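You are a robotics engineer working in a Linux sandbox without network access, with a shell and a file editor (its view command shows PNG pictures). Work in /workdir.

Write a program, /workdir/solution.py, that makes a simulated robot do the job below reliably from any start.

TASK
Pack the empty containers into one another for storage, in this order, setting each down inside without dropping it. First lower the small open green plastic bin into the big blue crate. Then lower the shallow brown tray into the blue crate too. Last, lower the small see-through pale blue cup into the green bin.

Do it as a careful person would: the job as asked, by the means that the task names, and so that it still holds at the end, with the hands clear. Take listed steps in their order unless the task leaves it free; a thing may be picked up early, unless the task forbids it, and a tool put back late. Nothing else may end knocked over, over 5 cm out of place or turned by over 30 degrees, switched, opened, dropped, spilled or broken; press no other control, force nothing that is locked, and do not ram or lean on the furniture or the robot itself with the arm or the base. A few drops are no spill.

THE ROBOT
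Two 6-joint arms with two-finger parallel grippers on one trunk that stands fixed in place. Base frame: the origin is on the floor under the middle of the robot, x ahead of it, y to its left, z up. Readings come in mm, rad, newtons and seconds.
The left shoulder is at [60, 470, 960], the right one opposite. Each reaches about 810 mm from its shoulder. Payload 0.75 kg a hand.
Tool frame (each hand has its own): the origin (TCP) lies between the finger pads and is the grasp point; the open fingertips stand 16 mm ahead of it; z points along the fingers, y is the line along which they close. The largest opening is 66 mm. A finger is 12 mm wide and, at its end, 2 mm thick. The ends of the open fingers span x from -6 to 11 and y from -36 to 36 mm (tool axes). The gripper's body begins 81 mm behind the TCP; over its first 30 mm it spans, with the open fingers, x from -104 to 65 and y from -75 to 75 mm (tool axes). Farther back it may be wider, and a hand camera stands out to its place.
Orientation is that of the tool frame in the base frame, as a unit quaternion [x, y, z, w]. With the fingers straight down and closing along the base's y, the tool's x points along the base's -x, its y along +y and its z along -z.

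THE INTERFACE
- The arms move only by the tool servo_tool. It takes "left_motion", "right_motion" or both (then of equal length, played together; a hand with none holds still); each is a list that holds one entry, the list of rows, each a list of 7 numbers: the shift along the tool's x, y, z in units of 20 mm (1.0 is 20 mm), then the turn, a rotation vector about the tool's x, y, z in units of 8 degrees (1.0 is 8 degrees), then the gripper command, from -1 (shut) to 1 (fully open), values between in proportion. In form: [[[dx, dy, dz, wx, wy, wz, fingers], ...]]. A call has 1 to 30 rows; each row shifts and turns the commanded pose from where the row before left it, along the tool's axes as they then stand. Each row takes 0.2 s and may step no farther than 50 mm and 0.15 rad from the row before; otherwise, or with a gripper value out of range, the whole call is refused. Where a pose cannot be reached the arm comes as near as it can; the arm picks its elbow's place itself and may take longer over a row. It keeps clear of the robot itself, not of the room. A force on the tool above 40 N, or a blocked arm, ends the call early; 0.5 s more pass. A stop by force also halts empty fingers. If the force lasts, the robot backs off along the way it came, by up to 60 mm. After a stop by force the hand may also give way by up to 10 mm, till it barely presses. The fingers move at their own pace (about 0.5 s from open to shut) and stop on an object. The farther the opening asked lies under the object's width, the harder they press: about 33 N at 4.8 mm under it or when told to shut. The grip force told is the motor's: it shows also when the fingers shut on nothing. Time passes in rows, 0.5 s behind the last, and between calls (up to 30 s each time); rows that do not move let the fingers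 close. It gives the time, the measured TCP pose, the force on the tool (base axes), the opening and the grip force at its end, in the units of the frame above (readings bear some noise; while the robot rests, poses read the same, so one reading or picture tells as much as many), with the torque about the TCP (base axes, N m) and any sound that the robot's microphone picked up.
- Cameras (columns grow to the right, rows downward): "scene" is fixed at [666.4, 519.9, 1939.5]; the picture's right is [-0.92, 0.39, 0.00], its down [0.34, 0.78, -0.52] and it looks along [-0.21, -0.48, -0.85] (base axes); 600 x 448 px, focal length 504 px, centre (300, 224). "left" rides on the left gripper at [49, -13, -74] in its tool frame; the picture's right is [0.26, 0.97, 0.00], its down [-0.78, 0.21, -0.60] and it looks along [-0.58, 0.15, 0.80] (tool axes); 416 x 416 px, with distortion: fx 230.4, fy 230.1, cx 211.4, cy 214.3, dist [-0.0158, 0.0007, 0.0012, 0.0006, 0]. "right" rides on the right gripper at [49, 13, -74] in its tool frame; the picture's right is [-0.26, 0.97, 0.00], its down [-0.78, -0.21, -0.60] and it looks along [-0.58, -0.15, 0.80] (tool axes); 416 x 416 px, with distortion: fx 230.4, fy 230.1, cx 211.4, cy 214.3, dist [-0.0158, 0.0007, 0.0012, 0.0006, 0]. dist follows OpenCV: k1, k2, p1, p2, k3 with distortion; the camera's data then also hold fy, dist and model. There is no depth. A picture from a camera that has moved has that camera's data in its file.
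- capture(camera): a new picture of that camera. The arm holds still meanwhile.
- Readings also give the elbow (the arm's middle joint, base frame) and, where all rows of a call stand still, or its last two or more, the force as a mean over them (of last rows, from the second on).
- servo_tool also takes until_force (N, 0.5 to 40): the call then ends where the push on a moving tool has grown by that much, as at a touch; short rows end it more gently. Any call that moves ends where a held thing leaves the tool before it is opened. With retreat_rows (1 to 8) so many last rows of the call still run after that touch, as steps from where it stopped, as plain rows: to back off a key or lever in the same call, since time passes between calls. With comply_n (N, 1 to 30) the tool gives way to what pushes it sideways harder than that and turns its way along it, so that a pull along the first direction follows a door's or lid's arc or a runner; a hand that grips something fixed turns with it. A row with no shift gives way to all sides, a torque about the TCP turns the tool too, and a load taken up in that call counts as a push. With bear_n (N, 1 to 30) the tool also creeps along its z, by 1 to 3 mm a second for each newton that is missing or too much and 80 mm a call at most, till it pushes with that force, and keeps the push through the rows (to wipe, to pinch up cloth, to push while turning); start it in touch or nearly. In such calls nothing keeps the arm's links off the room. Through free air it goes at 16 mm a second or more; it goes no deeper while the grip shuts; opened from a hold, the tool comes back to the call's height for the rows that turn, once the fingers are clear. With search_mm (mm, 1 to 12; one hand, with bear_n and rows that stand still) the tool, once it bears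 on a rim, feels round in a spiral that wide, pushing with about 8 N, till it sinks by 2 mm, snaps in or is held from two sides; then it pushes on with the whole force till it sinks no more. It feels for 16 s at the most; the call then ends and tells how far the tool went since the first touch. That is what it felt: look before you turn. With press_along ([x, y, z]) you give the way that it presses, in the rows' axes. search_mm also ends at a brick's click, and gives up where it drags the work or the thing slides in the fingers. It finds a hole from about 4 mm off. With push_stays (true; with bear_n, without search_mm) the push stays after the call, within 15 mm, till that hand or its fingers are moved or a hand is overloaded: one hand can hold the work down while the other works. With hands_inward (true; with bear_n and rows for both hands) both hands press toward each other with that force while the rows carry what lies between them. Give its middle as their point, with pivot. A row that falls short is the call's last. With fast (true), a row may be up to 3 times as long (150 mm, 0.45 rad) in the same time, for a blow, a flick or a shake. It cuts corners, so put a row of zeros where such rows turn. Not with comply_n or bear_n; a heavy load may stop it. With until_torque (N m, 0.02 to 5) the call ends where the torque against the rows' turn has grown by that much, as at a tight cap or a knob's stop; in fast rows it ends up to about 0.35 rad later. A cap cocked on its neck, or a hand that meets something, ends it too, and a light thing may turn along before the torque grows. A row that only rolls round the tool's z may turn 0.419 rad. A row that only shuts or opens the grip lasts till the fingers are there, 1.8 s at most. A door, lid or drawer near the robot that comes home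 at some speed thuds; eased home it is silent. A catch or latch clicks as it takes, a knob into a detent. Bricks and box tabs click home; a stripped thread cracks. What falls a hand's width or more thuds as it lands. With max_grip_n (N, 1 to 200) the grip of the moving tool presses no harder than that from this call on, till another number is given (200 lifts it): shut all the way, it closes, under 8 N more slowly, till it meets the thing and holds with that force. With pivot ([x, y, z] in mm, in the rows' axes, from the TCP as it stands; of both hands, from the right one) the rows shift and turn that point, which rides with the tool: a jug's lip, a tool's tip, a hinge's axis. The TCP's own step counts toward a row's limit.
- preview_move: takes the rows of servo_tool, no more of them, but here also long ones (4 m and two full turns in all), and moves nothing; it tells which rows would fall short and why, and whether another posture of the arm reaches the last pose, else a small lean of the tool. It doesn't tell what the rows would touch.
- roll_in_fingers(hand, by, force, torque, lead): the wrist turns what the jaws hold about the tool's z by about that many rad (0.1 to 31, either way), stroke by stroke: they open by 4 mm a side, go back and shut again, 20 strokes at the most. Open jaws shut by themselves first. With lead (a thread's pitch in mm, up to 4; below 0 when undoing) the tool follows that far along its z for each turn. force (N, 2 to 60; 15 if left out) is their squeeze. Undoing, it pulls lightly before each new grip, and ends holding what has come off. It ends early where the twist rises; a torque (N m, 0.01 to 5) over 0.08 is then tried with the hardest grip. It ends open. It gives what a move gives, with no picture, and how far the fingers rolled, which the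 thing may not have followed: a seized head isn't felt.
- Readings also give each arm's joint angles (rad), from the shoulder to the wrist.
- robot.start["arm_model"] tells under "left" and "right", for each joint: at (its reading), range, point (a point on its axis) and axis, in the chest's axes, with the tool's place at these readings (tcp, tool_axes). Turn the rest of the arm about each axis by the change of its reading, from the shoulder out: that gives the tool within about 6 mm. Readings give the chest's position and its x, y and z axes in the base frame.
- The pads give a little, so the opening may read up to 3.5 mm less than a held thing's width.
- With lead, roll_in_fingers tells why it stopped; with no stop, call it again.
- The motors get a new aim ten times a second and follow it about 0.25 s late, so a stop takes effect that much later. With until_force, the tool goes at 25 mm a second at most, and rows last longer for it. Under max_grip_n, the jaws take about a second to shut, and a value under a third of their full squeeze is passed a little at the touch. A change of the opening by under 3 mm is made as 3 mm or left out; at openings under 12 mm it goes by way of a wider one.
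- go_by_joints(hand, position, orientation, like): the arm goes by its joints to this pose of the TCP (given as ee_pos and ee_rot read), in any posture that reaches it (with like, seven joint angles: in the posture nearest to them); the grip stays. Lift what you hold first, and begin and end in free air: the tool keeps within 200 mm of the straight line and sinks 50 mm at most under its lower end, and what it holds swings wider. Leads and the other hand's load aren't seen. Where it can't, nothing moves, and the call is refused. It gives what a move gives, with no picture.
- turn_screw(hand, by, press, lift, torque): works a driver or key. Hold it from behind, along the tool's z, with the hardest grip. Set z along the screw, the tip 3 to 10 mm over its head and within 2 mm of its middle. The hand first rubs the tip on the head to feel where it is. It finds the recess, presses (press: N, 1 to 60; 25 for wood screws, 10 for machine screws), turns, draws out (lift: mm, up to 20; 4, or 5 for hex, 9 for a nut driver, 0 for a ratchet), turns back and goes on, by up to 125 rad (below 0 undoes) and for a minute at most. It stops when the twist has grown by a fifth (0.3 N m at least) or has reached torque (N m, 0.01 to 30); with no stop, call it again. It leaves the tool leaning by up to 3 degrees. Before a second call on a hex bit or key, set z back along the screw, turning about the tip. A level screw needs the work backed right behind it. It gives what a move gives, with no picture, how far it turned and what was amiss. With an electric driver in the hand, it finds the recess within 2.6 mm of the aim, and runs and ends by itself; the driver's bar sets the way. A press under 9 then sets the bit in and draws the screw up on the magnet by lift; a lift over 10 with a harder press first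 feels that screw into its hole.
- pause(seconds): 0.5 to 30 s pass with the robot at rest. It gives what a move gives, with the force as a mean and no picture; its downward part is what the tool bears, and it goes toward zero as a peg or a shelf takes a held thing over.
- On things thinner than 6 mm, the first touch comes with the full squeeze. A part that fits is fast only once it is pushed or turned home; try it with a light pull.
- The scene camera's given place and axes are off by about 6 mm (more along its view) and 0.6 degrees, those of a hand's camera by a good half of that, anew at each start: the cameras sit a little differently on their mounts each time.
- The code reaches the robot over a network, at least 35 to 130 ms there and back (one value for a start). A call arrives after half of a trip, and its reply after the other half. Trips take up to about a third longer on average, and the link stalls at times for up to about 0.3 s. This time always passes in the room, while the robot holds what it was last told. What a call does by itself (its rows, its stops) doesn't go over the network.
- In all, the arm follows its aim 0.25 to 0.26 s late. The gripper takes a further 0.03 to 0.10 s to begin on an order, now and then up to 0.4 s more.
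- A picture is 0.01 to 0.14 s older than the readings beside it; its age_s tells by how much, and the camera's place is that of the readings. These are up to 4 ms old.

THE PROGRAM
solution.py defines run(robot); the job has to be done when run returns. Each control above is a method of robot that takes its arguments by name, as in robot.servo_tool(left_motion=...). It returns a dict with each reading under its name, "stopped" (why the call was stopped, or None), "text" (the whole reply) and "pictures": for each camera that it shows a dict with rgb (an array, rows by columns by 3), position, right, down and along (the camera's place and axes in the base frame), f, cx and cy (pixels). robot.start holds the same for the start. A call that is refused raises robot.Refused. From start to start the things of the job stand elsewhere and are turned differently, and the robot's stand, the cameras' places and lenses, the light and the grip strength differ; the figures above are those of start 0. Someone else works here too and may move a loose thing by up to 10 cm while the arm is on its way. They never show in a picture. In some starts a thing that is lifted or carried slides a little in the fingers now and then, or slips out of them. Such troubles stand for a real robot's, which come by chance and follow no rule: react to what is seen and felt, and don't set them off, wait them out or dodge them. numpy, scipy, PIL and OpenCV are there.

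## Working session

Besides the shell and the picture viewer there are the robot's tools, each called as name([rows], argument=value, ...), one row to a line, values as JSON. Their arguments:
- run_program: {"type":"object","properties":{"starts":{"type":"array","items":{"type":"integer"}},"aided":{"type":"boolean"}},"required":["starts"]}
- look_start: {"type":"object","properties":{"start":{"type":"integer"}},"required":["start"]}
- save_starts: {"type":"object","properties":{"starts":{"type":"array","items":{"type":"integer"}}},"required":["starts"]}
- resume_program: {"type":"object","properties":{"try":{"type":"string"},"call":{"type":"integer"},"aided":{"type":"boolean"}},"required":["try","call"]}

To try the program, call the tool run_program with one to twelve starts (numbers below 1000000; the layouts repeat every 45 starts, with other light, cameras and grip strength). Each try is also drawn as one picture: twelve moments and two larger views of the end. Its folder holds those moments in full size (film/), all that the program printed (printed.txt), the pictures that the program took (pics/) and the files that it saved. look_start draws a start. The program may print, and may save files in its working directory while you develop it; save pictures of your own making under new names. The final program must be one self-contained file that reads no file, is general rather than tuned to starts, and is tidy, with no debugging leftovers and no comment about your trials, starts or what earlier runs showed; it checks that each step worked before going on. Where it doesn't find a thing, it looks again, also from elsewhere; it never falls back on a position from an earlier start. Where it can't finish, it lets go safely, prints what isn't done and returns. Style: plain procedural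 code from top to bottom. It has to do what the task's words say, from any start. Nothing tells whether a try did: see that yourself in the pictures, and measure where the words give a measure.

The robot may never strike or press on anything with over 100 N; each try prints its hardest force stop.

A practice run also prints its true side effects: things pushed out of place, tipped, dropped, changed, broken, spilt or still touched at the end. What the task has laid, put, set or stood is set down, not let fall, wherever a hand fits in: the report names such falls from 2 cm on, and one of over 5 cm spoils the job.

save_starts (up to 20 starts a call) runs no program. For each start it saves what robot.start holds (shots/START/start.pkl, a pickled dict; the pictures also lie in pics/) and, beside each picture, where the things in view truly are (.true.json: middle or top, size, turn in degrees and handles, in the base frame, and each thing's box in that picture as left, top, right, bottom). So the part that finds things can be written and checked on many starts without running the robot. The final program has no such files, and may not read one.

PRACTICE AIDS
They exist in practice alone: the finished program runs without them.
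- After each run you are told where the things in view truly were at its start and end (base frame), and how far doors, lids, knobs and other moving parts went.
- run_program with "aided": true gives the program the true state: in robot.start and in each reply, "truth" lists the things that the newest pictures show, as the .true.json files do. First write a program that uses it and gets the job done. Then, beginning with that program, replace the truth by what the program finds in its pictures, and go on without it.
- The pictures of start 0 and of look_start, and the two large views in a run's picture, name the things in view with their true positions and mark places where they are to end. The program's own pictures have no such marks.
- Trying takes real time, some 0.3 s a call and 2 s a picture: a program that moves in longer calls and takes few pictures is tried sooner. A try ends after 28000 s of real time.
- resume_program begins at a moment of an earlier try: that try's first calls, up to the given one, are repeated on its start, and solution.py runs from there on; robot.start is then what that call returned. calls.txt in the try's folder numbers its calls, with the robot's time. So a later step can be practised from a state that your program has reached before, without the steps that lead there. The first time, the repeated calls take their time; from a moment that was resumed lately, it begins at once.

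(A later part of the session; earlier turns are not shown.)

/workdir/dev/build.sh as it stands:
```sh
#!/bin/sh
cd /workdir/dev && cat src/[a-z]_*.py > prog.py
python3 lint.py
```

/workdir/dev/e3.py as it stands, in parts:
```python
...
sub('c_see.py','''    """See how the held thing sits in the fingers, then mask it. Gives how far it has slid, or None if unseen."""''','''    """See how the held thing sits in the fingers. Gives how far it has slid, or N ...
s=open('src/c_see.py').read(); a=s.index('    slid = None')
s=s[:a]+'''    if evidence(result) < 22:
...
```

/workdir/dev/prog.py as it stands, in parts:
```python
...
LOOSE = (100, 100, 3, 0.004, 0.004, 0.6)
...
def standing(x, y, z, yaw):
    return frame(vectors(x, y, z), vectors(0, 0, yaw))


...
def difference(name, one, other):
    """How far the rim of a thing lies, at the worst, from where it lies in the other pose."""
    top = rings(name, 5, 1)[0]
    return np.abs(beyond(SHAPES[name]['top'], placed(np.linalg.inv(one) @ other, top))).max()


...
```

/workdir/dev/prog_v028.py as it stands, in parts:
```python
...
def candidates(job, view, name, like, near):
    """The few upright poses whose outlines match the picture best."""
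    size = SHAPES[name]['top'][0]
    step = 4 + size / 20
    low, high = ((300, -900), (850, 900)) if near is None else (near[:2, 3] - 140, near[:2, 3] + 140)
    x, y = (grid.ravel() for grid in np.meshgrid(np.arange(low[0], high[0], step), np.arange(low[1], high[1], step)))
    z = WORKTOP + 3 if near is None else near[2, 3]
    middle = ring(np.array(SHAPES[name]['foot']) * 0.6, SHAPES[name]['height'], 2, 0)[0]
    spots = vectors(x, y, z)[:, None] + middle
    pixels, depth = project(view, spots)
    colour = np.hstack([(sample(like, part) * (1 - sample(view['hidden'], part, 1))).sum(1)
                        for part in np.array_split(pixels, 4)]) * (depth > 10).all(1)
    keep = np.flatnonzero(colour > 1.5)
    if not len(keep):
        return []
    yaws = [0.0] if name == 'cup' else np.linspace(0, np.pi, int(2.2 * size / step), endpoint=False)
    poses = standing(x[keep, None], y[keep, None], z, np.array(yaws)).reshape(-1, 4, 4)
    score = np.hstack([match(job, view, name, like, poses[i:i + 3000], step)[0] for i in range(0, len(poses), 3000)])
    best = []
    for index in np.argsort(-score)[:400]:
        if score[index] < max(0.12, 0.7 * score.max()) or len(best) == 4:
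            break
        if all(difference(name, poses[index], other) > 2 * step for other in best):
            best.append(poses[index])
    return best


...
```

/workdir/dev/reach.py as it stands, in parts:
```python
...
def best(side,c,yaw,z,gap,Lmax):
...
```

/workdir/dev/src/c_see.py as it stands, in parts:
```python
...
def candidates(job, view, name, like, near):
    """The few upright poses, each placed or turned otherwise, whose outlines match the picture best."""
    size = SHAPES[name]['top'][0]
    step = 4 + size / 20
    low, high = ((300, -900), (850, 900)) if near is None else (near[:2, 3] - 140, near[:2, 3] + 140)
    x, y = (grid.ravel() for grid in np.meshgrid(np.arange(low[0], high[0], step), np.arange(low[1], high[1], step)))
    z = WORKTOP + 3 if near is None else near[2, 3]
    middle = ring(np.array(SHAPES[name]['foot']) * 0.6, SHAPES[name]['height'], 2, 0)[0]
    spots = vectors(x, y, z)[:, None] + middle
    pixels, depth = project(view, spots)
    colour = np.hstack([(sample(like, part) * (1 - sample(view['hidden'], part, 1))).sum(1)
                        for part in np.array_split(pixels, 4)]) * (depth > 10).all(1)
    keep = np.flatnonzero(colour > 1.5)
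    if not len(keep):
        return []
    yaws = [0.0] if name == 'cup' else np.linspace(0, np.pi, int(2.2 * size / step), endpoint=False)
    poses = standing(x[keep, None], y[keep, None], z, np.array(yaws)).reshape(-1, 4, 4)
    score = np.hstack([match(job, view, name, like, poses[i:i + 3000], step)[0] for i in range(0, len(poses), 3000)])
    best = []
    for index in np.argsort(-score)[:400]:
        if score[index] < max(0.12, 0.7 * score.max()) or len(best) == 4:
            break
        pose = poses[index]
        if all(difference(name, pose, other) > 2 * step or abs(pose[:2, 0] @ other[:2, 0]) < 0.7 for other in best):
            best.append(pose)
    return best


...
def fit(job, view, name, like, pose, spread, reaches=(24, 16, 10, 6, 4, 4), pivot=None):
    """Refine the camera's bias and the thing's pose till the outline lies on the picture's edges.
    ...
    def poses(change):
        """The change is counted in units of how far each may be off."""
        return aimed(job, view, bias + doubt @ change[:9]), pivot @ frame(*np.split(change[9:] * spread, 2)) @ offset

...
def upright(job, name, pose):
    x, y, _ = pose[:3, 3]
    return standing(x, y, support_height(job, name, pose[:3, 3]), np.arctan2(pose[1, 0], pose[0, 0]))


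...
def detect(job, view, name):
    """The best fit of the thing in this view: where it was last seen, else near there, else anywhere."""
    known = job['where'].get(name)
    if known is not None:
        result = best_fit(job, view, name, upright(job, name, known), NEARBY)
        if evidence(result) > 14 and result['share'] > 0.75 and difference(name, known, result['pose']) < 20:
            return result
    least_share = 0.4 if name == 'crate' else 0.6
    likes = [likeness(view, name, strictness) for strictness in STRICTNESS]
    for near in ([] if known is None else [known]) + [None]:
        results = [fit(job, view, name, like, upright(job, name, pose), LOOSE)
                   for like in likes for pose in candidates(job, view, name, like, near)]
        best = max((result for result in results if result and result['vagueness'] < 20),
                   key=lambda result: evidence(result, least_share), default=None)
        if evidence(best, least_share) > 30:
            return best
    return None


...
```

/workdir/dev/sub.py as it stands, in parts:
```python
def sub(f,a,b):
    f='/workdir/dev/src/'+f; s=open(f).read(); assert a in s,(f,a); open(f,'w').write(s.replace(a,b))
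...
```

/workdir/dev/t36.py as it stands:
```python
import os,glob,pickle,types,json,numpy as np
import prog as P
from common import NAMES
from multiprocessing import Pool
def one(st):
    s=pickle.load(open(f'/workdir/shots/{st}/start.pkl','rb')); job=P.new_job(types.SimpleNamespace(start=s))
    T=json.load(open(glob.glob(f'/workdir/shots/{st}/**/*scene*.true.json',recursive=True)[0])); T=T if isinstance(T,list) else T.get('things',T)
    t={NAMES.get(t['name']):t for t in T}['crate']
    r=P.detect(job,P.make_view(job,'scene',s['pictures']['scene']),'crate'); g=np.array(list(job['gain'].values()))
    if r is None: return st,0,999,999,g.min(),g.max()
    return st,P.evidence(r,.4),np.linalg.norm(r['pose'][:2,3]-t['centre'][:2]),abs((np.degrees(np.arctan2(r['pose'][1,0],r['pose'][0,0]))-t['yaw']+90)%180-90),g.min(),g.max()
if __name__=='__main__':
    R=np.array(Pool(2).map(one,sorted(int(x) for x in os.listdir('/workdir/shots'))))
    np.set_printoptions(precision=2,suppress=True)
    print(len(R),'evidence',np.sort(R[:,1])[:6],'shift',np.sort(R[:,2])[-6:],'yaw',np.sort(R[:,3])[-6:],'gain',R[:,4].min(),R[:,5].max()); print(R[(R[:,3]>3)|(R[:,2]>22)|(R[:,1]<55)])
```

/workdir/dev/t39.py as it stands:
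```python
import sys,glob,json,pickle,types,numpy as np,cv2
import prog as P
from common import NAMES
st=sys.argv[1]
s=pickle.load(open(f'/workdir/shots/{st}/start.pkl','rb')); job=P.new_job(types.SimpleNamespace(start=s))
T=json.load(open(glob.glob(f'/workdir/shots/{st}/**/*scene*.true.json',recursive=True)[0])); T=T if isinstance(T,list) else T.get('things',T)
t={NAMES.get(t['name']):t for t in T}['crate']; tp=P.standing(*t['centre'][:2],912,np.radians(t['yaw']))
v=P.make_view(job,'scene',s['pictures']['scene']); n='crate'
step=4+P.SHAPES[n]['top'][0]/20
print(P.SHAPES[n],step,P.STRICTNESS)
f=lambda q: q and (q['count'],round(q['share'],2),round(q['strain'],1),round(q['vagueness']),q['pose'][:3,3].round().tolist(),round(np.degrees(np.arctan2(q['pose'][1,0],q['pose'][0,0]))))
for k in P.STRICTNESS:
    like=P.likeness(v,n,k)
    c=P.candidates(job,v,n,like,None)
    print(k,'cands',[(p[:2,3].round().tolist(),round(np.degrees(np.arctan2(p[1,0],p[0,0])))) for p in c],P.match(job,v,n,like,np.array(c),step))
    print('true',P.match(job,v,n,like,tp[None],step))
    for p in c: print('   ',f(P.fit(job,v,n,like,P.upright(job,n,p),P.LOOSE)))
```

View /tmp/a.png

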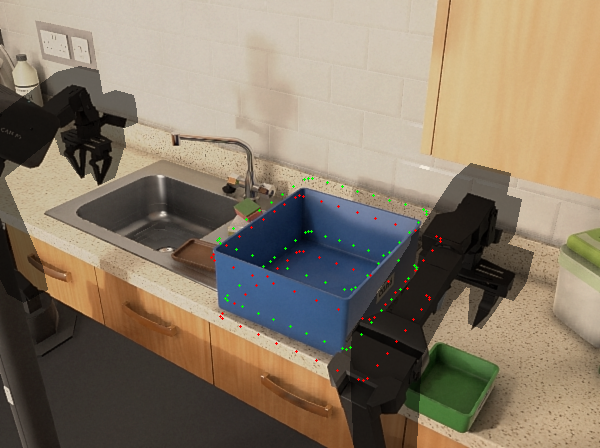

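```bash
cd /workdir/dev; cat > e40.py <<'E'
from sub import sub
f='src/c_see.py'
sub(f,'''"""The few upright poses, each placed or turned otherwise, whose outlines match the picture best."""''','''"""The few upright poses whose outlines match the picture best."""''')
sub(f,'''        pose = poses[index]
        if all(difference(name, pose, other) > 2 * step or abs(pose[:2, 0] @ other[:2, 0]) < 0.7 for other in best):
            best.append(pose)
''','''        if all(difference(name, poses[index], other) > 2 * step for other in best):
            best.append(poses[index])
''')
sub(f,'''    """The best fit of the thing in this view: where it was last seen, else near there, else anywhere."""
''','''    """The best fit of the thing in this view: where it was last seen, else near there, else anywhere.

    The crate is nearly square, so it is tried both ways round.
    """
''')
sub(f,'''    least_share = 0.4 if name == 'crate' else 0.6
''','''    least_share, turns = (0.4, (0, np.pi / 2)) if name == 'crate' else (0.6, (0,))
''')
sub(f,'''        results = [fit(job, view, name, like, upright(job, name, pose), LOOSE)
                   for like in likes for pose in candidates(job, view, name, like, near)]
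''','''        results = [fit(job, view, name, like, upright(job, name, pose) @ standing(0, 0, 0, turn), LOOSE)
                   for like in likes for pose in candidates(job, view, name, like, near) for turn in turns]
''')
E
cat sub.py; python3 e40.py && ./build.sh; diff prog.py prog_v028.py; python3 t39.py 300001 | head -3; time OMP_NUM_THREADS=1 python3 t36.py
```

```text
def sub(f,a,b):
    f='/workdir/dev/src/'+f; s=open(f).read(); assert a in s,(f,a); open(f,'w').write(s.replace(a,b))
def func(f,name,new):
    import re
    f='/workdir/dev/src/'+f; s=open(f).read(); a=s.index('def '+name+'(')
    m=re.search(r'\n\n\n(?=\S)',s[a:]); b=a+m.start()+1 if m else len(s)
    open(f,'w').write(s[:a]+new.strip('\n')+'\n'+s[b:])
391c391
<     """The few upright poses, each placed or turned otherwise, whose outlines match the picture best."""
---
>     """The few upright poses whose outlines match the picture best."""
412,414c412,413
<         pose = poses[index]
<         if all(difference(name, pose, other) > 2 * step or abs(pose[:2, 0] @ other[:2, 0]) < 0.7 for other in best):
<             best.append(pose)
---
>         if all(difference(name, poses[index], other) > 2 * step for other in best):
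>             best.append(poses[index])
{'top': (193, 173, 16), 'foot': (186, 166, 13), 'height': 160, 'lip': 7, 'floor': 4} 13.65 (1.0, 0.6, 1.5)
1.0 cands [([464.0, -108.0], 93), ([464.0, -122.0], 99)] (array([0.5090007 , 0.40825415], dtype=float32), array([0.60714286, 0.60714286]))
true (array([-0.36911705], dtype=float32), array([0.71428571]))
175 evidence [37.67 54.33 56.   59.   61.   61.  ] shift [18.64 18.66 18.95 19.33 19.55 96.65] yaw [ 1.01  1.01  1.02  1.14  1.29 89.5 ] gain 0.7735042735042735 1.381679389312977
[[    26.       54.33     12.65      0.52      0.97      1.2 ]
 [300001.       59.       96.65     89.5       0.95      1.07]
 [300287.       37.67      2.87      0.52      0.97      1.23]]Traceback (most recent call last):
  File "/workdir/dev/e40.py", line 3, in <module>
    sub(f,'''"""The few upright poses, each placed or turned otherwise, whose outlines match the picture best."""''','''"""The few upright poses whose outlines match the picture best."""''')
    ~~~^^^^^^^^^^^^^^^^^^^^^^^^^^^^^^^^^^^^^^^^^^^^^^^^^^^^^^^^^^^^^^^^^^^^^^^^^^^^^^^^^^^^^^^^^^^^^^^^^^^^^^^^^^^^^^^^^^^^^^^^^^^^^^^^^^^^^^^^^^^^^^^^^^^^^^^^^^^^^^^^^^^^^^^^^^^^^^^^^^^^^^^
  File "/workdir/dev/sub.py", line 2, in sub
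    f='/workdir/dev/src/'+f; s=open(f).read(); assert a in s,(f,a); open(f,'w').write(s.replace(a,b))
                               ~~~~^^^
FileNotFoundError: [Errno 2] No such file or directory: '/workdir/dev/src/src/c_see.py'

real	2m6.285s
user	3m39.765s
sys	0m27.314s
```

```bash
cd /workdir/dev; sed -i "s#f='src/c_see.py'#f='c_see.py'#" e40.py; python3 e40.py && ./build.sh && diff prog.py prog_v028.py; time OMP_NUM_THREADS=1 python3 t36.py
```

```text
526,529c526
<     """The best fit of the thing in this view: where it was last seen, else near there, else anywhere.
< 
<     The crate is nearly square, so it is tried both ways round.
<     """
---
>     """The best fit of the thing in this view: where it was last seen, else near there, else anywhere."""
535c532
<     least_share, turns = (0.4, (0, np.pi / 2)) if name == 'crate' else (0.6, (0,))
---
>     least_share = 0.4 if name == 'crate' else 0.6
538,539c535,536
<         results = [fit(job, view, name, like, upright(job, name, pose) @ standing(0, 0, 0, turn), LOOSE)
<                    for like in likes for pose in candidates(job, view, name, like, near) for turn in turns]
---
>         results = [fit(job, view, name, like, upright(job, name, pose), LOOSE)
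>                    for like in likes for pose in candidates(job, view, name, like, near)]
175 evidence [37.67 54.33 56.   61.   61.   61.33] shift [18.61 18.64 18.66 18.95 19.33 19.55] yaw [0.99 1.01 1.01 1.02 1.14 1.29] gain 0.7735042735042735 1.381679389312977
[[    26.       54.33     12.65      0.52      0.97      1.2 ]
 [300287.       37.67      2.87      0.52      0.97      1.23]]
real	2m23.078s
user	4m9.426s
sys	0m30.106s
```

```bash
cd /workdir/dev; cat src/a_head.py src/b_arm.py
```

```text
"""Lower the green bin and the brown tray into the blue crate, then the cup into the bin.

Each thing is found by fitting its outline to the pictures, pinched by one wall, carried over the crate's rim
and lowered till it touches. Lengths are in mm, angles in rad, and poses are 4 x 4 frames in the base's axes.
"""
from functools import cache

import cv2
import numpy as np
from scipy.spatial.transform import Rotation

SIDES = ('left', 'right')
UP = np.array([0.0, 0.0, 1.0])
CUBE = np.array([(x, y, z) for x in (-1, 1) for y in (-1, 1) for z in (-1, 1)], float)

# A thing's frame lies in the middle of its foot. Outlines are (half length, half width, corner radius).
SHAPES = {
    'crate': dict(top=(193, 173, 16), foot=(186, 166, 13), height=160, lip=7, floor=4),
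    'bin': dict(top=(83, 68, 14), foot=(80, 65, 11), height=50, lip=7, floor=4),
    'tray': dict(top=(88, 53, 14), foot=(85, 50, 11), height=14, lip=7, floor=4),
    'cup': dict(top=(33, 33, 33), foot=(23, 23, 23), height=58, lip=1, floor=2),
}
GOES_INTO = {'bin': 'crate', 'tray': 'crate', 'cup': 'bin'}
MAY_HOLD = {'crate': (), 'bin': ('crate',), 'tray': ('crate',), 'cup': ('bin', 'tray', 'crate')}
WORKTOP = 912.0
CEILING = 1430.0
PALE = np.array([208.0, 197.0, 181.0])
STRICTNESS = (1.0, 0.6, 1.5)

SHOULDER = {'left': np.array([60.0, 470.0, 960.0]), 'right': np.array([60.0, -470.0, 960.0])}
UPPER_ARM, FOREARM, HAND = 305.9, 300.0, 199.7
REACH = 599.0
WIDE_OPEN = 66.0
FINGER_TIP = np.array([(-6.3, 33, -12), (-1.5, 33, 16), (8.8, 33, 16), (15.5, 41.5, -12)])

# A bias is a shift along x, y and z, then turns: of the scene camera about these axes, or of an arm's six joints.
# The doubt is how large it may be, the drift how much it changes between looks.
SCENE_DOUBT = (6, 6, 6, 0.01, 0.01, 0.01, 0, 0, 0)
ARM_DOUBT = (14, 14, 2, 0.02, 0.02, 0.02, 0.045, 0.045, 0.045)
ARM_DRIFT = (0, 0, 0, 0.003, 0.003, 0.003, 0.008, 0.008, 0.008)

# How far a fit may shift a standing thing along its axes, and turn it about them.
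FIXED = (1, 1, 1, 0.002, 0.002, 0.002)
NEARBY = (12, 12, 3, 0.004, 0.004, 0.1)
LOOSE = (100, 100, 3, 0.004, 0.004, 0.6)

# A pinch has the TCP this far in from the rim's edge and this high over the foot, and leans as the wall does.
# The margin is the room that the thing should have round it where it is set down. The caution weighs how far the
# hand overhangs it at the pick: the lower the hand comes, the sooner it meets other things.
PINCH = {
    'bin': dict(inset=4, height=35, lean=0.0, opening=40, margin=40, caution=0.2),
    'tray': dict(inset=4, height=22, lean=0.0, opening=32, margin=40, caution=0.6),
    'cup': dict(inset=1, height=50, lean=0.16, opening=36, margin=30, caution=0.2),
}
RELEASE = 22.0
EMPTY_GAP = 0.8
STRAIGHT = 35.0
PLACE_STEPS = (0, 2, 2, 25, 25, 0.3)
TOO_COSTLY = 200.0
TRIES = 7


# ---------------------------------------------------------------- geometry

def frame(position=(0, 0, 0), turn=(0, 0, 0)):
    """Frames from positions and rotation vectors."""
    position, turn = np.broadcast_arrays(np.asarray(position, float), np.asarray(turn, float))
    result = np.zeros(position.shape[:-1] + (4, 4))
    result[..., :3, :3] = Rotation.from_rotvec(turn.reshape(-1, 3).copy()).as_matrix().reshape(turn.shape + (3,))
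    result[..., :3, 3] = position
    result[..., 3, 3] = 1
    return result


def vectors(x, y, z):
    return np.stack(np.broadcast_arrays(x, y, z), -1).astype(float)


def standing(x, y, z, yaw):
    return frame(vectors(x, y, z), vectors(0, 0, yaw))


def placed(pose, points):
    return points @ np.swapaxes(pose[..., :3, :3], -1, -2) + pose[..., None, :3, 3]


def nudged(pose, shift=(0, 0, 0), turn=(0, 0, 0)):
    """The pose shifted, and turned about its own origin, along the base's axes."""
    result = frame(turn=turn) @ pose
    result[..., :3, 3] = pose[..., :3, 3]
    return frame(shift) @ result


def raised(pose, height):
    return nudged(pose, height * UP)


def turn_of(matrix):
    return Rotation.from_matrix(matrix[:3, :3]).as_rotvec()


def unit(vector):
    return vector / (np.linalg.norm(vector, axis=-1, keepdims=True) + 1e-9)


def ramp(value, low, high):
    return np.clip((value - low) / (high - low), 0, 1)


def ring(outline, z, per_side, per_corner):
    """Points round a rounded rectangle at height z, and their outward normals."""
    a, b, radius = outline
    if a == radius:
        angle = np.linspace(0, 2 * np.pi, 4 * per_side, endpoint=False)
        normal = vectors(np.cos(angle), np.sin(angle), 0)
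        return normal * radius + z * UP, normal
    angle = np.r_[np.zeros(per_side), np.linspace(0, np.pi / 2, per_corner + 2)[1:-1]]
    along = np.r_[np.linspace(-1, 1, per_side), np.ones(per_corner)]
    normal = vectors(np.cos(angle), np.sin(angle), 0)
    points, normals = [], []
    for quarter, (out, half) in enumerate([(a, b), (b, a)] * 2):
        turn = standing(0, 0, 0, quarter * np.pi / 2)
        points.append(placed(turn, vectors(out - radius, along * (half - radius), z) + radius * normal))
        normals.append(placed(turn, normal))
    return np.vstack(points), np.vstack(normals)


@cache
def rings(name, per_side, per_corner):
    shape = SHAPES[name]
    top, normal = ring(shape['top'], shape['height'], per_side, per_corner)
    return top, ring(shape['foot'], 0, per_side, per_corner)[0], normal


def skeleton(name):
    return np.vstack(rings(name, 8, 1)[:2])


def corner_distance(u, v):
    return np.hypot(np.maximum(u, 0), np.maximum(v, 0)) + np.minimum(np.maximum(u, v), 0)


def beyond(outline, points):
    """How far the points lie outside the outline, seen from above (negative within it)."""
    a, b, radius = outline
    return corner_distance(np.abs(points[..., 0]) - a + radius, np.abs(points[..., 1]) - b + radius) - radius


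def inner(name):
    a, b, radius = SHAPES[name]['top']
    lip = SHAPES[name]['lip']
    return a - lip, b - lip, radius - lip


def within(job, name, point):
    """Whether the point lies over that container's opening."""
    pose = job['where'].get(name)
    return pose is not None and beyond(inner(name), placed(np.linalg.inv(pose), point[None]))[0] < 0


def floor_height(job, name):
    return job['where'][name][2, 3] + SHAPES[name]['floor']


def support_height(job, name, point):
    for container in MAY_HOLD[name]:
        if within(job, container, point):
            return floor_height(job, container)
    return WORKTOP


def packed(job, name):
    pose = job['where'].get(name)
    return pose is not None and within(job, GOES_INTO[name], pose[:3, 3])


def difference(name, one, other):
    """How far the rim of a thing lies, at the worst, from where it lies in the other pose."""
    top = rings(name, 5, 1)[0]
    return np.abs(beyond(SHAPES[name]['top'], placed(np.linalg.inv(one) @ other, top))).max()


# ---------------------------------------------------------------- the arms' shape and reach

def edges(x, y, z, spacing=20):
    """Points along the edges of a box."""
    lines = [np.linspace(low, high, int(np.ceil((high - low) / spacing)) + 1) for low, high in (x, y, z)]
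    points = np.stack(np.meshgrid(*lines), -1).reshape(-1, 3)
    return points[np.sum([np.isin(points[:, i], limits) for i, limits in enumerate((x, y, z))], 0) >= 2]


def finger(sign, gap, margin=0):
    return np.array([(across * (width + margin), sign * (gap / 2 + out), z)
                     for z, width, thick in ((15 + margin, 9, 2), (-15, 20, 15), (-35, 26, 22), (-58, 32, 28))
                     for across in (-1, 1) for out in (-margin, thick + margin)], float)


@cache
def hand_parts(side):
    """The rail, the two cameras and the motor of a gripper, in its tool frame."""
    lens = 13 if side == 'right' else -13
    return [edges((-20, 20), (-76, 76), (-100, -72)), edges((33, 63), (lens - 13, lens + 13), (-90, -66), 30),
            edges((-110, -58), (-22, 22), (-138, -95), 26), edges((-42, 33), (-18, 18), (-135, -75), 38)]


def hand_points(side, gap):
    return np.vstack([finger(-1, gap), finger(1, gap), *hand_parts(side)])


def joint_levers(side, tool):
    """How the tool shifts (first three rows) and turns with each part of an arm's bias."""
    elbow, wrist, _ = posture(side, tool)
    across, forearm = unit(np.cross(UP, wrist - SHOULDER[side])), unit(wrist - elbow)
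    axes = np.array([UP, across, across, forearm, unit(np.cross(forearm, tool[:3, 2])), tool[:3, 2]])
    points = np.array([SHOULDER[side], SHOULDER[side], elbow, wrist, wrist, wrist])
    return np.vstack([np.eye(3, 6), np.hstack([np.cross(axes, tool[:3, 3] - points), axes])]).T


def true_pose(job, side, reading):
    """Where the tool is at this reading, given its arm's bias."""
    return nudged(reading, *np.split(joint_levers(side, reading) @ job['bias'][side], 2))


def read_pose(job, side, tool):
    """The reading at which the tool is at this pose, or as near to it as the arm reaches."""
    reading = tool
    for _ in range(3):
        reading = nudged(tool, *np.split(-joint_levers(side, reading) @ job['bias'][side], 2))
    for _ in range(3):
        out = posture(side, reading)[1] - SHOULDER[side]
        reading = nudged(reading, -unit(out * (1, 1, 0)) * np.clip(np.linalg.norm(out) - REACH - 1, 0, 40))
    return reading


def reading_of(reply, side):
    return frame(reply[side + '_ee_pos'], Rotation.from_quat(reply[side + '_ee_rot']).as_rotvec())


def tool_now(job, side):
    return true_pose(job, side, reading_of(job['reply'], side))


def posture(side, tools):
    """The elbow's and the wrist's places for these tool poses, and the reach that is left (negative if none)."""
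    along = tools[..., :3, 2]
    wrist = tools[..., :3, 3] - HAND * along
    out = wrist - SHOULDER[side]
    span = np.linalg.norm(out, axis=-1)
    azimuth = np.arctan2(out[..., 1], out[..., 0])
    bent = np.clip(span, 100, UPPER_ARM + FOREARM - 0.01)
    rise = np.arcsin(out[..., 2] / span) + np.arccos((UPPER_ARM**2 + bent**2 - FOREARM**2) / (2 * UPPER_ARM * bent))
    elbow = SHOULDER[side] + UPPER_ARM * vectors(np.cos(rise) * np.cos(azimuth), np.cos(rise) * np.sin(azimuth),
                                                 np.sin(rise))
    forearm = unit(wrist - elbow)
    bend = np.arccos(np.clip((along * forearm).sum(-1), -1, 1))
    hinge = unit(np.cross(forearm, along))
    roll = np.arctan2((tools[..., :3, 0] * hinge).sum(-1), (tools[..., :3, 1] * hinge).sum(-1))
    joints = np.min([2.13 - bend, bend - 0.4, 2.4 - np.abs(roll), rise - 0.2], 0)
    return elbow, wrist, np.minimum(REACH - span, 200 * joints)


def leaning(position, heading, tilt):
    """Tool poses that close across the heading, with the fingers tilted from straight down toward it."""
    return standing(*np.moveaxis(position, -1, 0), heading) @ frame(turn=vectors(0, np.pi - tilt, 0))


def arm_points(job, side, tools, gap):
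    """Points on the fingers (the first 32), the gripper and the forearm, the radius round each, and the reach left."""
    shift = job['bias'][side][:3]
    elbow, wrist, slack = posture(side, frame(-shift) @ tools)
    hand = hand_points(side, gap)
    neck = vectors(0, 0, np.array([-150, -175, -200]))
    share = np.linspace(0.08, 0.8, 10)
    forearm = shift + wrist[..., None, :] + share[:, None] * (elbow - wrist)[..., None, :]
    points = np.concatenate([placed(tools, np.vstack([hand, neck])), forearm], -2)
    return points, np.r_[np.zeros(len(hand)), [36] * 3, np.where(share < 0.5, 30, 20)], slack
```

```bash
cd /workdir/dev; cat src/d_plan.py src/e_move.py
```

```text
# ---------------------------------------------------------------- choosing grasps, places and ways

def obstacles(job, name, point):
    """The other things as (name, pose, hollow); a container round that point counts as hollow."""
    return [(other, pose, other in MAY_HOLD[name] and within(job, other, point))
            for other, pose in job['where'].items() if other != name]


def clearance(points, things, radius=0):
    """The least distance from each set of points to these things."""
    least = np.full(points.shape[:-2], 200.0)
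    for name, pose, hollow in things:
        local = placed(np.linalg.inv(pose), points)
        aside = -beyond(inner(name), local) if hollow else beyond(SHAPES[name]['top'], local)
        least = np.minimum(least, (corner_distance(aside, local[..., 2] - SHAPES[name]['height']) - radius).min(-1))
    return least


def shortfall(value, wish):
    """A cost that is nought at the wished value, 60 at zero, and rises on steeply below that."""
    return 60 * ramp(value, wish, 0) ** 3 + 8 * np.maximum(-value, 0)


def arm_cost(job, side, tools, gap, things):
    points, radius, slack = arm_points(job, side, tools, gap)
    return (shortfall(clearance(points, things, radius), 36) + 0.06 * shortfall(slack, 40) + 6 * np.maximum(-slack, 0)
            + shortfall(CEILING - (points[..., 2] + radius).max(-1), 60))


def minimise(cost, tries, steps, most, fewest, rounds):
    """Let the best tries wander downhill, each by itself; gives those that are left and their costs, best first."""
    random = np.random.default_rng(0)
    costs = cost(tries)
    for done in np.linspace(0, 1, rounds):
        keep = np.argsort(costs)[:int(most * (fewest / most) ** done)]
        tries, costs = tries[keep], costs[keep]
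        size = random.uniform(0, 1 - 0.7 * done, (len(keep), 1)) * (random.uniform(size=tries.shape) < 0.45)
        others = tries + random.normal(size=tries.shape) * size * steps
        other_costs = cost(others)
        better = other_costs < costs
        tries[better], costs[better] = others[better], other_costs[better]
    order = np.argsort(costs)
    return tries[order], costs[order]


def all_grasps(name):
    """Tool poses that pinch a wall, in the thing's frame, by wall, place along it and tilt, with a cost for each."""
    a, b, _ = SHAPES[name]['top']
    walls = 24 if name == 'cup' else 4
    way, offset, tilt = np.meshgrid(np.arange(2 * walls), [0] if name == 'cup' else np.linspace(-1, 1, 7),
                                    np.arange(0, 46, 3), indexing='ij')
    wall, pinch = way // 2, PINCH[name]
    offset = offset * (np.where(wall % 2, a, b) - 38)
    contact = vectors(np.where(wall % 2, b, a) - pinch['inset'], offset, pinch['height'])
    tools = nudged(leaning(contact, (way % 2 - 0.5) * np.pi, np.radians(tilt)), turn=(0, pinch['lean'], 0))
    tools = standing(0, 0, 0, wall * 2 * np.pi / walls) @ tools
    return tools, 0.06 * np.abs(offset) + 0.1 * tilt + 0.5 * np.maximum(tilt - 33, 0)


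def pick_costs(job, side, name, grasps):
    """The cost of taking the thing by each grasp where it stands."""
    pose = job['where'][name]
    tools = pose @ grasps
    points, radius, _ = arm_points(job, side, tools, PINCH[name]['opening'])
    cost = arm_cost(job, side, tools, PINCH[name]['opening'], obstacles(job, name, pose[:3, 3]))
    cost += shortfall(clearance(points[..., 32:, :], [(name, pose, False)], radius[32:]), 16)
    if not within(job, 'crate', pose[:3, 3]):
        # Other things may stand close by on the worktop, so the hand should overhang toward the robot only.
        out = np.minimum(beyond(SHAPES[name]['top'], placed(np.linalg.inv(pose), points)),
                         points[..., 0] - pose[0, 3] + 60) + radius
        height = points[..., 2] - radius - WORKTOP
        overhang = np.maximum(np.minimum(out - 10, 110 - height), np.minimum(out - 80, 230 - height))
        cost += PINCH[name]['caution'] * np.maximum(overhang.max(-1), 0)
    return cost


def placing(job, side, name, grasps, grasp_costs):
    """The ways for one arm to set the thing into its container by one of these grasps, roughly searched."""
    container = job['where'][GOES_INTO[name]]
    things = obstacles(job, name, container[:3, 3])
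    headings = np.arctan2(-grasps[..., 0, 1], grasps[..., 1, 1])
    tool_to_thing = np.linalg.inv(standing(grasps[..., 0, 3], grasps[..., 1, 3], 0, headings))

    def unpack(tries):
        """A try is a grasp's three indices, then the TCP's place and heading in the container."""
        index = tuple(np.clip(tries[:, :3].round().astype(int), 0, np.array(grasp_costs.shape) - 1).T)
        spot = standing(*tries[:, 3:5].T, SHAPES[GOES_INTO[name]]['floor'], tries[:, 5])
        return grasps[index], container @ spot @ tool_to_thing[index], grasp_costs[index]

    def cost(tries):
        chosen, goals, costs = unpack(tries)
        return (costs + arm_cost(job, side, goals @ chosen, RELEASE, things)
                + shortfall(clearance(placed(goals, skeleton(name)), things), PINCH[name]['margin']))

    random = np.random.default_rng(0)
    limits = np.r_[inner(GOES_INTO[name])[:2], np.pi]
    tries = np.c_[random.choice(np.argwhere(grasp_costs <= grasp_costs.min() + 40), 30000),
                  random.uniform(-limits, limits, (30000, 3))]
    chosen, goals, _ = unpack(tries)
    tries = tries[np.argsort(-np.minimum(posture(side, goals @ chosen)[2], -15), kind='stable')[:3000]]
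    tries, costs = minimise(cost, tries, PLACE_STEPS, 800, 300, 30)
    return dict(side=side, tries=tries, costs=costs, cost=cost, unpack=unpack)


def best_placing(job, name):
    """The placing of the arm that is better suited, or of the one that holds the thing."""
    held = job['held']
    if held and held['name'] == name:
        return placing(job, held['side'], name, held['grasp'][None, None, None], np.zeros((1, 1, 1)))
    grasps, grasp_costs = all_grasps(name)
    costs = {side: grasp_costs + pick_costs(job, side, name, grasps) for side in SIDES}
    return min((placing(job, side, name, grasps, costs[side]) for side in SIDES if costs[side].min() < TOO_COSTLY),
               key=lambda found: found['costs'][0], default=None)


def choose(job, name):
    """The arm, the grasp and the place for the thing. The bin's place has to leave room for the tray."""
    first, later = best_placing(job, name), None
    if first is None:
        return None
    if name == 'bin' and 'tray' in job['where'] and not packed(job, 'tray'):
        later = best_placing(dict(job, where={key: job['where'][key] for key in ('crate', 'tray')}), 'tray')

    def cost_of_both(tries):
        standing_bin = [('bin', first['unpack'](tries[:, :6])[1], False)]
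        grasps, goals, _ = later['unpack'](tries[:, 6:])
        hand = placed(goals @ grasps, hand_points(later['side'], RELEASE))
        return (first['cost'](tries[:, :6]) + later['cost'](tries[:, 6:]) + shortfall(clearance(hand, standing_bin), 36)
                + shortfall(clearance(placed(goals, skeleton('tray')), standing_bin), PINCH['tray']['margin']))

    if later:
        random = np.random.default_rng(0)
        pairs = np.c_[random.choice(first['tries'], 4000), random.choice(later['tries'], 4000)]
        best = minimise(cost_of_both, pairs, np.tile(PLACE_STEPS, 2), 500, 25, 260)[0][:1, :6]
    else:
        best = minimise(first['cost'], first['tries'], PLACE_STEPS, 300, 25, 100)[0][:1]
    grasps, goals, _ = first['unpack'](best)
    return dict(side=first['side'], grasp=grasps[0], goal=goals[0], cost=first['cost'](best)[0])


def headroom(side, tools, load):
    """How far the hand and its load lie above the height at which they pass safely over the crate."""
    points = np.vstack([hand_points(side, WIDE_OPEN), load])
    return placed(tools, points)[..., 2].min(-1) - WORKTOP - SHAPES['crate']['height'] - 32


def way_up(job, side, tool, gap, load, things, gaze=None):
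    """Poses that lead from here to above the crate's rim: nearly straight up at first, then as the reach allows.

    A load on the worktop is drawn a little toward the robot, away from what may stand behind it.
    """
    draw = (-16 if len(load) and not within(job, 'crate', tool[:3, 3]) else 0, 0, 0, 0)

    def ways(tries):
        """A try holds the slope and the curve of a sideways shift and of a lean."""
        slope, curve = tries[:, None, :4], tries[:, None, 4:]
        rise = -headroom(side, nudged(tool, turn=vectors(*(slope + curve)[:, 0, 2:].T, 0) / 250), load)
        heights = np.linspace(STRAIGHT, np.maximum(rise, STRAIGHT + 5), 7).T
        share = (heights / heights[:, -1:])[..., None]
        aside = share * slope + share**2 * curve
        x, y, *lean = np.moveaxis(aside + draw, -1, 0)
        return nudged(tool, vectors(x, y, heights), vectors(*lean, 0) / 250), np.linalg.norm(aside, axis=-1)

    def cost(tries):
        tools, aside = ways(tries)
        costs = arm_cost(job, side, tools, gap, things)
        if len(load):
            costs += shortfall(clearance(placed(tools, load), things), 30)
        total = costs.max(1) + costs.mean(1) + 0.5 * aside[:, 0] + 0.0004 * aside[:, -1] ** 2
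        if gaze is not None:
            seen = placed(np.linalg.inv(tools[:, 2] @ job['mount'][side]), gaze[None])[:, 0]
            total += np.maximum(np.abs(np.degrees(np.arctan2(-seen[:, 1], seen[:, 2])) - 18) - 6, 0)
        return total

    tries = np.random.default_rng(0).normal(size=(200, 8)) * np.linspace(0, 50, 200)[:, None]
    return [tool, *ways(minimise(cost, tries, 30, 40, 8, 90)[0][:1])[0][0]]


def way_across(side, start, end, load):
    """Poses that swing the tool round its shoulder from one high pose to another, above the crate's rim."""
    def coordinates(tool):
        out = tool[:3, 3] - SHOULDER[side]
        azimuth = np.arctan2(out[1], out[0])
        axes = standing(0, 0, 0, -azimuth) @ tool
        tilt = unit(np.cross(-UP, axes[:3, 2])) * np.arccos(np.clip(-axes[2, 2], -1, 1))
        across = (frame(turn=-tilt) @ axes)[:3, 1]
        return np.r_[np.hypot(*out[:2]), azimuth, tool[2, 3], np.arctan2(-across[0], across[1]), tilt]

    def pose(radius, azimuth, z, heading, *tilt):
        tool = nudged(leaning(vectors(radius, 0, z), heading, 0), turn=tilt)
        return standing(*SHOULDER[side][:2], 0, azimuth) @ tool

    first, last = coordinates(start), coordinates(end)
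    count = int(np.ceil(np.abs((last - first) * (1, 450, 1, 200, 200, 200, 200)).max() / 25))
    way = [pose(*(first + share * (last - first))) for share in np.linspace(0, 1, count + 1)[1:-1]]
    return [raised(tool, max(-headroom(side, tool, load), 0)) for tool in way] + [end]


# ---------------------------------------------------------------- moving

class Setback(Exception):
    """A step did not go as it should; the arm is to rise and the thing is to be tried again."""


def servo(job, side, rows):
    command = 2 * job['opening'][side] / WIDE_OPEN - 1
    motion = [[[float(value) for value in (*row, command)] for row in rows]]
    job['reply'] = job['robot'].servo_tool(**{side + '_motion': motion})
    return job['reply']['stopped']


def move(job, side, way, step=25):
    """Lead the tool from where it is through these poses. Gives the reason if it didn't get there."""
    pose, rows = reading_of(job['reply'], side), []
    for goal in (read_pose(job, side, tool) for tool in way):
        shift, turn = goal[:3, 3] - pose[:3, 3], turn_of(np.linalg.inv(pose) @ goal)
        count = int(max(np.linalg.norm(shift), 250 * np.linalg.norm(turn)) / step + 0.999) or 1
        for row in range(count):
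            axes = (pose @ frame(turn=turn * row / count))[:3, :3]
            rows.append(np.r_[shift @ axes / 20, np.degrees(turn) / 8] / count)
        pose = goal
    for start in range(0, len(rows), 30):
        stopped = servo(job, side, rows[start:start + 30])
        if stopped:
            return stopped
    if np.linalg.norm(pose[:3, 3] - job['reply'][side + '_ee_pos']) > 60:
        return 'the arm fell short'
    return None


def follow(job, side, way, step=25):
    """Move at the job's pace, which slackens after each stop, and feel whether what was held is still there."""
    stopped, held = move(job, side, way, step * job['pace']), job['held']
    if held and job['reply'][held['side'] + '_finger_gap'] < EMPTY_GAP:
        job['fallen'].add(held['name'])
        let_go(job)
        raise Setback(f"the {held['name']} has slipped out of the fingers")
    if stopped:
        job['pace'] = max(0.7 * job['pace'], 0.4)
        raise Setback(stopped)


def set_fingers(job, side, opening):
    job['opening'][side] = opening
    servo(job, side, [np.zeros(6)])


def let_go(job):
    """Open the hand; what it held is now to be looked for under it."""
    held, job['held'] = job['held'], None
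    job['where'][held['name']] = upright(job, held['name'], tool_now(job, held['side']) @ np.linalg.inv(held['grasp']))
    set_fingers(job, held['side'], RELEASE)


def load_of(job, side):
    """Points on what this hand holds, in its tool frame."""
    held = job['held']
    if not held or held['side'] != side:
        return np.zeros((0, 3))
    return placed(np.linalg.inv(held['grasp']), skeleton(held['name']))


def rise(job, side):
    """Bring the hand up to where it may pass over the crate. The arm sags at first, so it goes in two parts."""
    tool, load = tool_now(job, side), load_of(job, side)
    if headroom(side, tool, load) < -15:
        things = [(name, pose, within(job, name, tool[:3, 3]) and name != 'tray') for name, pose in job['where'].items()
                  if name == 'crate' or len(load) and name != job['held']['name']]
        way = way_up(job, side, tool, job['opening'][side], load, things)
        follow(job, side, way[1:2], 12)
        follow(job, side, way[1:], 20)


def travel(job, side, tool):
    """Go to a high pose, with the other arm out of the way; an empty hand opens wide to clear its camera's view."""
    for other in SIDES:
        if other != side:
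            park(job, other)
    rise(job, side)
    job['parked'].discard(side)
    load = load_of(job, side)
    job['opening'][side] = 0 if len(load) else WIDE_OPEN
    follow(job, side, way_across(side, tool_now(job, side), tool, load), 26 if len(load) else 36)


def park(job, side):
    if side not in job['parked']:
        rise(job, side)
        follow(job, side, way_across(side, tool_now(job, side), job['home'][side], load_of(job, side)), 36)
        job['parked'].add(side)


def sink(job, side, goal, past):
    """Sink in short steps to so far past the goal. The joints are soft, so a touch shows as a growing lag and push.

    Gives the height above the goal at which something was touched, else None.
    """
    tool, lag, free = tool_now(job, side), 0, job['reply'][side + '_force'][2]
    for _ in range(20):
        height, push = tool[2, 3] - goal[2, 3], job['reply'][side + '_force'][2] - free
        if lag > (16 if height > 7 else 6) or lag > 4 and push > 14:
            follow(job, side, [raised(tool, min(lag, 12))])
            if tool_now(job, side)[2, 3] > tool[2, 3] + 4:
                follow(job, side, [tool], 5)
            return height
        if height < 2.5 - past:
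            break
        if not lag:
            free += push
        step = min(np.clip(height / 2, 6, 14), height + past)
        follow(job, side, [raised(goal, height - step) if height > 18 else raised(tool, -step)], 5)
        gained, tool = tool[2, 3] - tool_now(job, side)[2, 3], tool_now(job, side)
        lag = (lag + step - gained) * (gained < 0.7 * step)
    return None
```

```bash
cd /workdir/dev; cat src/f_job.py; ls; ls /workdir
```

```text
# ---------------------------------------------------------------- the job

def look_pose(job, side, point, height=1140.0, slant=16):
    """A high pose whose camera sees the point clear of the fingers, about so many degrees from straight down."""
    out = point - SHOULDER[side]
    heading = np.arctan2(out[1], out[0])
    slants = np.radians(np.arange(4, 74, 2))
    tools = leaning(vectors(0, 0, height + 0 * slants), heading, slants - np.radians(16))
    eye = (tools @ job['mount'][side])[:, :3, 3]
    back = (eye[:, 2] - point[2]) * np.tan(slants)
    tools = nudged(tools, (point - eye - back[:, None] * unit(out * (1, 1, 0))) * (1, 1, 0))
    radius = (tools[:, :3, 3] - SHOULDER[side]) @ unit(out * (1, 1, 0))
    costs = np.abs(np.degrees(slants) - slant) + np.maximum(230 - radius, 0)
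    costs += 2 * arm_cost(job, side, tools, WIDE_OPEN, [])
    return tools[costs.argmin()], costs.min()


def look_at(job, side, point, **how):
    travel(job, side, look_pose(job, side, point, **how)[0])
    return take_view(job, side)


def crate_views(job, side, foot, slants):
    return [look_at(job, side, foot + 130 * UP, height=1190.0, slant=slant) for slant in slants]


def seek_crate(job):
    """Find the crate with the hands' cameras. Each picture shows only a part of it, so several have to agree."""
    def agreement(pose):
        return sum(evidence(best_fit(job, view, 'crate', pose, FIXED)) for view in views)

    views, results = [], []
    for y in (0, -250, 250):
        more = [view for side in SIDES for view in crate_views(job, side, vectors(500, y, WORKTOP), (60, 35))]
        views += more
        results += [best_fit(job, view, 'crate', pose, LOOSE) for view in more
                    for pose in candidates(job, view, 'crate', likeness(view, 'crate', 1), None)]
        best = max((result['pose'] for result in results if evidence(result) > 15), key=agreement, default=None)
        if best is not None and agreement(best) > 125:
            job['where']['crate'] = best
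            return True
    return False


def find_crate(job):
    """Find the crate with the scene camera, whose picture then sets the common frame, or else with the hands'."""
    view = take_view(job, 'scene')
    result = detect(job, view, 'crate')
    if result is None:
        return seek_crate(job)
    adopt_bias(job, view, result)
    job['where']['crate'] = result['pose']
    for name in GOES_INTO:
        observe(job, view, name)
    return True


def calibrate(job, side):
    """Learn from the fingers how this hand's camera sits, and from the crate how far the arm's readings are off."""
    first = make_view(job, side, job['robot'].start['pictures'][side])
    for slants in ((60, 35), (48, 25)):
        views = crate_views(job, side, job['where']['crate'][:3, 3], slants)
        if (observe(job, take_view(job, 'scene'), 'crate') or 0) > 6:
            continue
        find_mount(job, [first, *views])
        done = False
        for view in views:
            result = best_fit(job, view, 'crate', job['where']['crate'], FIXED, reaches=(50, 32, 20, 12, 8, 5, 4))
            if evidence(result, 0.4) > 16:
                adopt_bias(job, view, result)
                done = True
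        if done:
            return True
    return False


def locate(job, name):
    """See the thing from nearby: where it is thought to be, else where the scene camera shows it, else anywhere."""
    def seen_near(point):
        costs = {side: look_pose(job, side, point)[1] + 12 * (side in job['parked']) for side in SIDES}
        sides = [side for side in sorted(SIDES, key=costs.get) if costs[side] < min(costs.values()) + 30]
        return any(observe(job, look_at(job, side, point), name) is not None for side in sides)

    if name in job['where'] and seen_near(job['where'][name][:3, 3] + 20 * UP):
        return True
    job['where'].pop(name, None)
    if observe(job, take_view(job, 'scene'), name) is not None and seen_near(job['where'][name][:3, 3] + 20 * UP):
        return True
    crate = job['where']['crate'][:3, 3]
    toward = 1 if name == 'tray' else -1
    for y in (330, 520, 0, -330, -520):
        for x in (50, -130):
            job['where'].pop(name, None)
            if seen_near(crate + (x, y * toward, 20)):
                return seen_near(job['where'][name][:3, 3] + 20 * UP)
    return False


def pick(job, name, plan):
    side, grasp, pose = plan['side'], plan['grasp'], job['where'][name]
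    way = way_up(job, side, pose @ grasp, WIDE_OPEN, np.zeros((0, 3)), obstacles(job, name, pose[:3, 3]),
                 gaze=pose[:3, 3] + SHAPES[name]['height'] * UP)
    way = np.linalg.inv(pose) @ way
    travel(job, side, pose @ way[-1])
    for part, step in ((way[-2:2:-1], 25), (way[2:0:-1], 12)):
        follow(job, side, job['where'][name] @ part, step)
        moved = observe(job, take_view(job, side), name)
        if moved is None and name not in job['missed']:
            job['missed'].add(name)
            raise Setback('it does not show where it was')
        if difference(name, pose, job['where'][name]) > 20:
            raise Setback('it is not where it was')
    pose = job['where'][name]
    job['opening'][side] = PINCH[name]['opening']
    follow(job, side, [pose @ way[1]], 12)
    touch = sink(job, side, pose @ grasp, 16 * (name == 'tray'))
    if touch is not None and touch > 10:
        raise Setback('the fingers came down on something')
    off = np.linalg.inv(pose @ grasp) @ tool_now(job, side)
    set_fingers(job, side, 0)
    if job['reply'][side + '_finger_gap'] < EMPTY_GAP:
        set_fingers(job, side, RELEASE)
        raise Setback('the fingers closed on nothing')
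    job['held'] = dict(name=name, side=side, origin=job['where'].pop(name),
                       grasp=grasp @ frame(off[:3, 3] * (1, 0, 1), turn_of(off) * (0, 1, 0)))
    rise(job, side)


def check_place(job, camera, name):
    """Look whether the containers round the goal still stand where they did."""
    side, view = job['held']['side'], take_view(job, camera)
    slid = check_hold(job, view) if camera == 'scene' else None
    hide(view, placed(tool_now(job, side), load_of(job, side)), 8 if camera == 'scene' else 3)
    for other in ('crate', 'bin'):
        if other in job['where'] and (camera == 'scene' or other == GOES_INTO[name] == 'bin'):
            if (observe(job, view, other) or 0) > 10:
                raise Setback(f'the {other} is not where it was')
    return slid


def put(job, goal):
    """Carry the held thing to the goal, lower it till it touches, and let go."""
    name, side = job['held']['name'], job['held']['side']

    def way_down():
        return way_up(job, side, goal @ job['held']['grasp'], RELEASE, load_of(job, side),
                      obstacles(job, name, goal[:3, 3]))

    travel(job, side, way_down()[-1])
    if (check_place(job, 'scene', name) or 0) > 20:
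        raise Setback('it has slid in the fingers')
    way = way_down()
    follow(job, side, way[-1:4:-1], 16)
    follow(job, side, way[4:2:-1], 12)
    check_place(job, side, name)
    follow(job, side, way[2:0:-1], 12)
    touch = sink(job, side, way[0], 30)
    if touch is not None and touch > 18:
        raise Setback('it came down on something')
    let_go(job)
    rise(job, side)


def pack(job, name):
    """Put the thing into its container, and see that it stands there. If it fell in, it is set down afresh."""
    if not job['held']:
        if not locate(job, name):
            return False
        if packed(job, name) and name not in job['fallen']:
            return True
        job['fallen'].discard(name)
    plan = choose(job, name)
    if plan is None:
        return packed(job, name)
    if not job['held']:
        pick(job, name, plan)
    put(job, plan['goal'])
    if not (locate(job, name) and packed(job, name)):
        raise Setback('it is not seen in its container')
    return True


def persist(step, job, *arguments):
    """Try a step till it comes through without a setback. Gives its answer, or False after too many."""
    for _ in range(TRIES):
        try:
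            return step(job, *arguments)
        except Setback as reason:
            print(f'Setback in {step.__name__}: {reason}')
    return False


def new_job(robot):
    start = robot.start
    home = {side: reading_of(start, side) for side in SIDES}
    mount = {side: np.linalg.inv(home[side]) @ camera_pose(start['pictures'][side]) for side in SIDES}
    mount['scene'] = np.eye(4)
    return dict(robot=robot, reply=start, where={}, held=None, missed=set(), fallen=set(), home=home, parked=set(SIDES),
                opening=dict.fromkeys(SIDES, WIDE_OPEN), pace=1.0, mount=mount, told_mount=dict(mount),
                gain={camera: white_balance(start['pictures'][camera]) for camera in mount},
                bias={camera: np.zeros(9) for camera in mount},
                doubt={camera: np.diag(ARM_DOUBT if camera in SIDES else SCENE_DOUBT) ** 2 for camera in mount})


def run(robot):
    job = new_job(robot)
    to_do = list(GOES_INTO)
    if persist(find_crate, job):
        for side, name in (('left', 'tray'), ('right', 'cup')):
            persist(calibrate, job, side)
            persist(locate, job, name)
        while to_do and persist(pack, job, to_do[0]):
            to_do.pop(0)
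    if job['held']:
        persist(put, job, job['held']['origin'])
    for side in SIDES:
        persist(park, job, side)
    for name in to_do:
        print(f'Not done: the {name} is not in the {GOES_INTO[name]}.')
__pycache__
build.sh
col.pkl
col.py
common.py
devsol.py
e1.py
e2.py
e3.py
e40.py
harness.py
inject.json
kin.py
lint.py
m0.png
m1.png
m2.png
m_left.png
m_right.png
m_scene.png
meas.pkl
o1.txt
o2.txt
prog.py
prog_old.py
prog_v028.py
reach.py
rp.py
rp.txt
show.py
sm.py
sm.sh
src
src_old
sub.py
t1.py
t10.py
t11.py
t12.py
t13.py
t14.py
t15.py
t16.py
t17.py
t18.py
t19.py
t2.py
t20.py
t21.py
t3.py
t30.py
t31.py
t32.py
t33.py
t34.py
t35.py
t36.py
t37.py
t38.py
t39.py
t4.py
t5.py
t6.py
t7.py
t8.py
t9.py
v.png
v1.py
vis.py
viz.py
xp.py
dev
pics
runs
shots
solution.py
start0
```

```bash
cd /workdir/dev; cat > e41.py <<'E'
from sub import sub
f='c_see.py'
sub(f,'''    The crate is nearly square, so it is tried both ways round.
''','''    The crate is nearly square, so when it is first sought it is tried both ways round.
''')
sub(f,'''    least_share, turns = (0.4, (0, np.pi / 2)) if name == 'crate' else (0.6, (0,))
''','''    least_share = 0.4 if name == 'crate' else 0.6
    turns = (0, np.pi / 2) if name == 'crate' and known is None else (0,)
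''')
E
python3 e41.py && ./build.sh; diff prog.py prog_v028.py; python3 t37.py 300001 >/dev/null; OMP_NUM_THREADS=1 python3 t36.py && cp prog.py prog_v029.py && cp prog.py ../solution.py
```

```text
526,529c526
<     """The best fit of the thing in this view: where it was last seen, else near there, else anywhere.
< 
<     The crate is nearly square, so when it is first sought it is tried both ways round.
<     """
---
>     """The best fit of the thing in this view: where it was last seen, else near there, else anywhere."""
536d532
<     turns = (0, np.pi / 2) if name == 'crate' and known is None else (0,)
539,540c535,536
<         results = [fit(job, view, name, like, upright(job, name, pose) @ standing(0, 0, 0, turn), LOOSE)
<                    for like in likes for pose in candidates(job, view, name, like, near) for turn in turns]
---
>         results = [fit(job, view, name, like, upright(job, name, pose), LOOSE)
>                    for like in likes for pose in candidates(job, view, name, like, near)]
175 evidence [37.67 54.33 56.   61.   61.   61.33] shift [18.61 18.64 18.66 18.95 19.33 19.55] yaw [0.99 1.01 1.01 1.02 1.14 1.29] gain 0.7735042735042735 1.381679389312977
[[    26.       54.33     12.65      0.52      0.97      1.2 ]
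 [300287.       37.67      2.87      0.52      0.97      1.23]]
```

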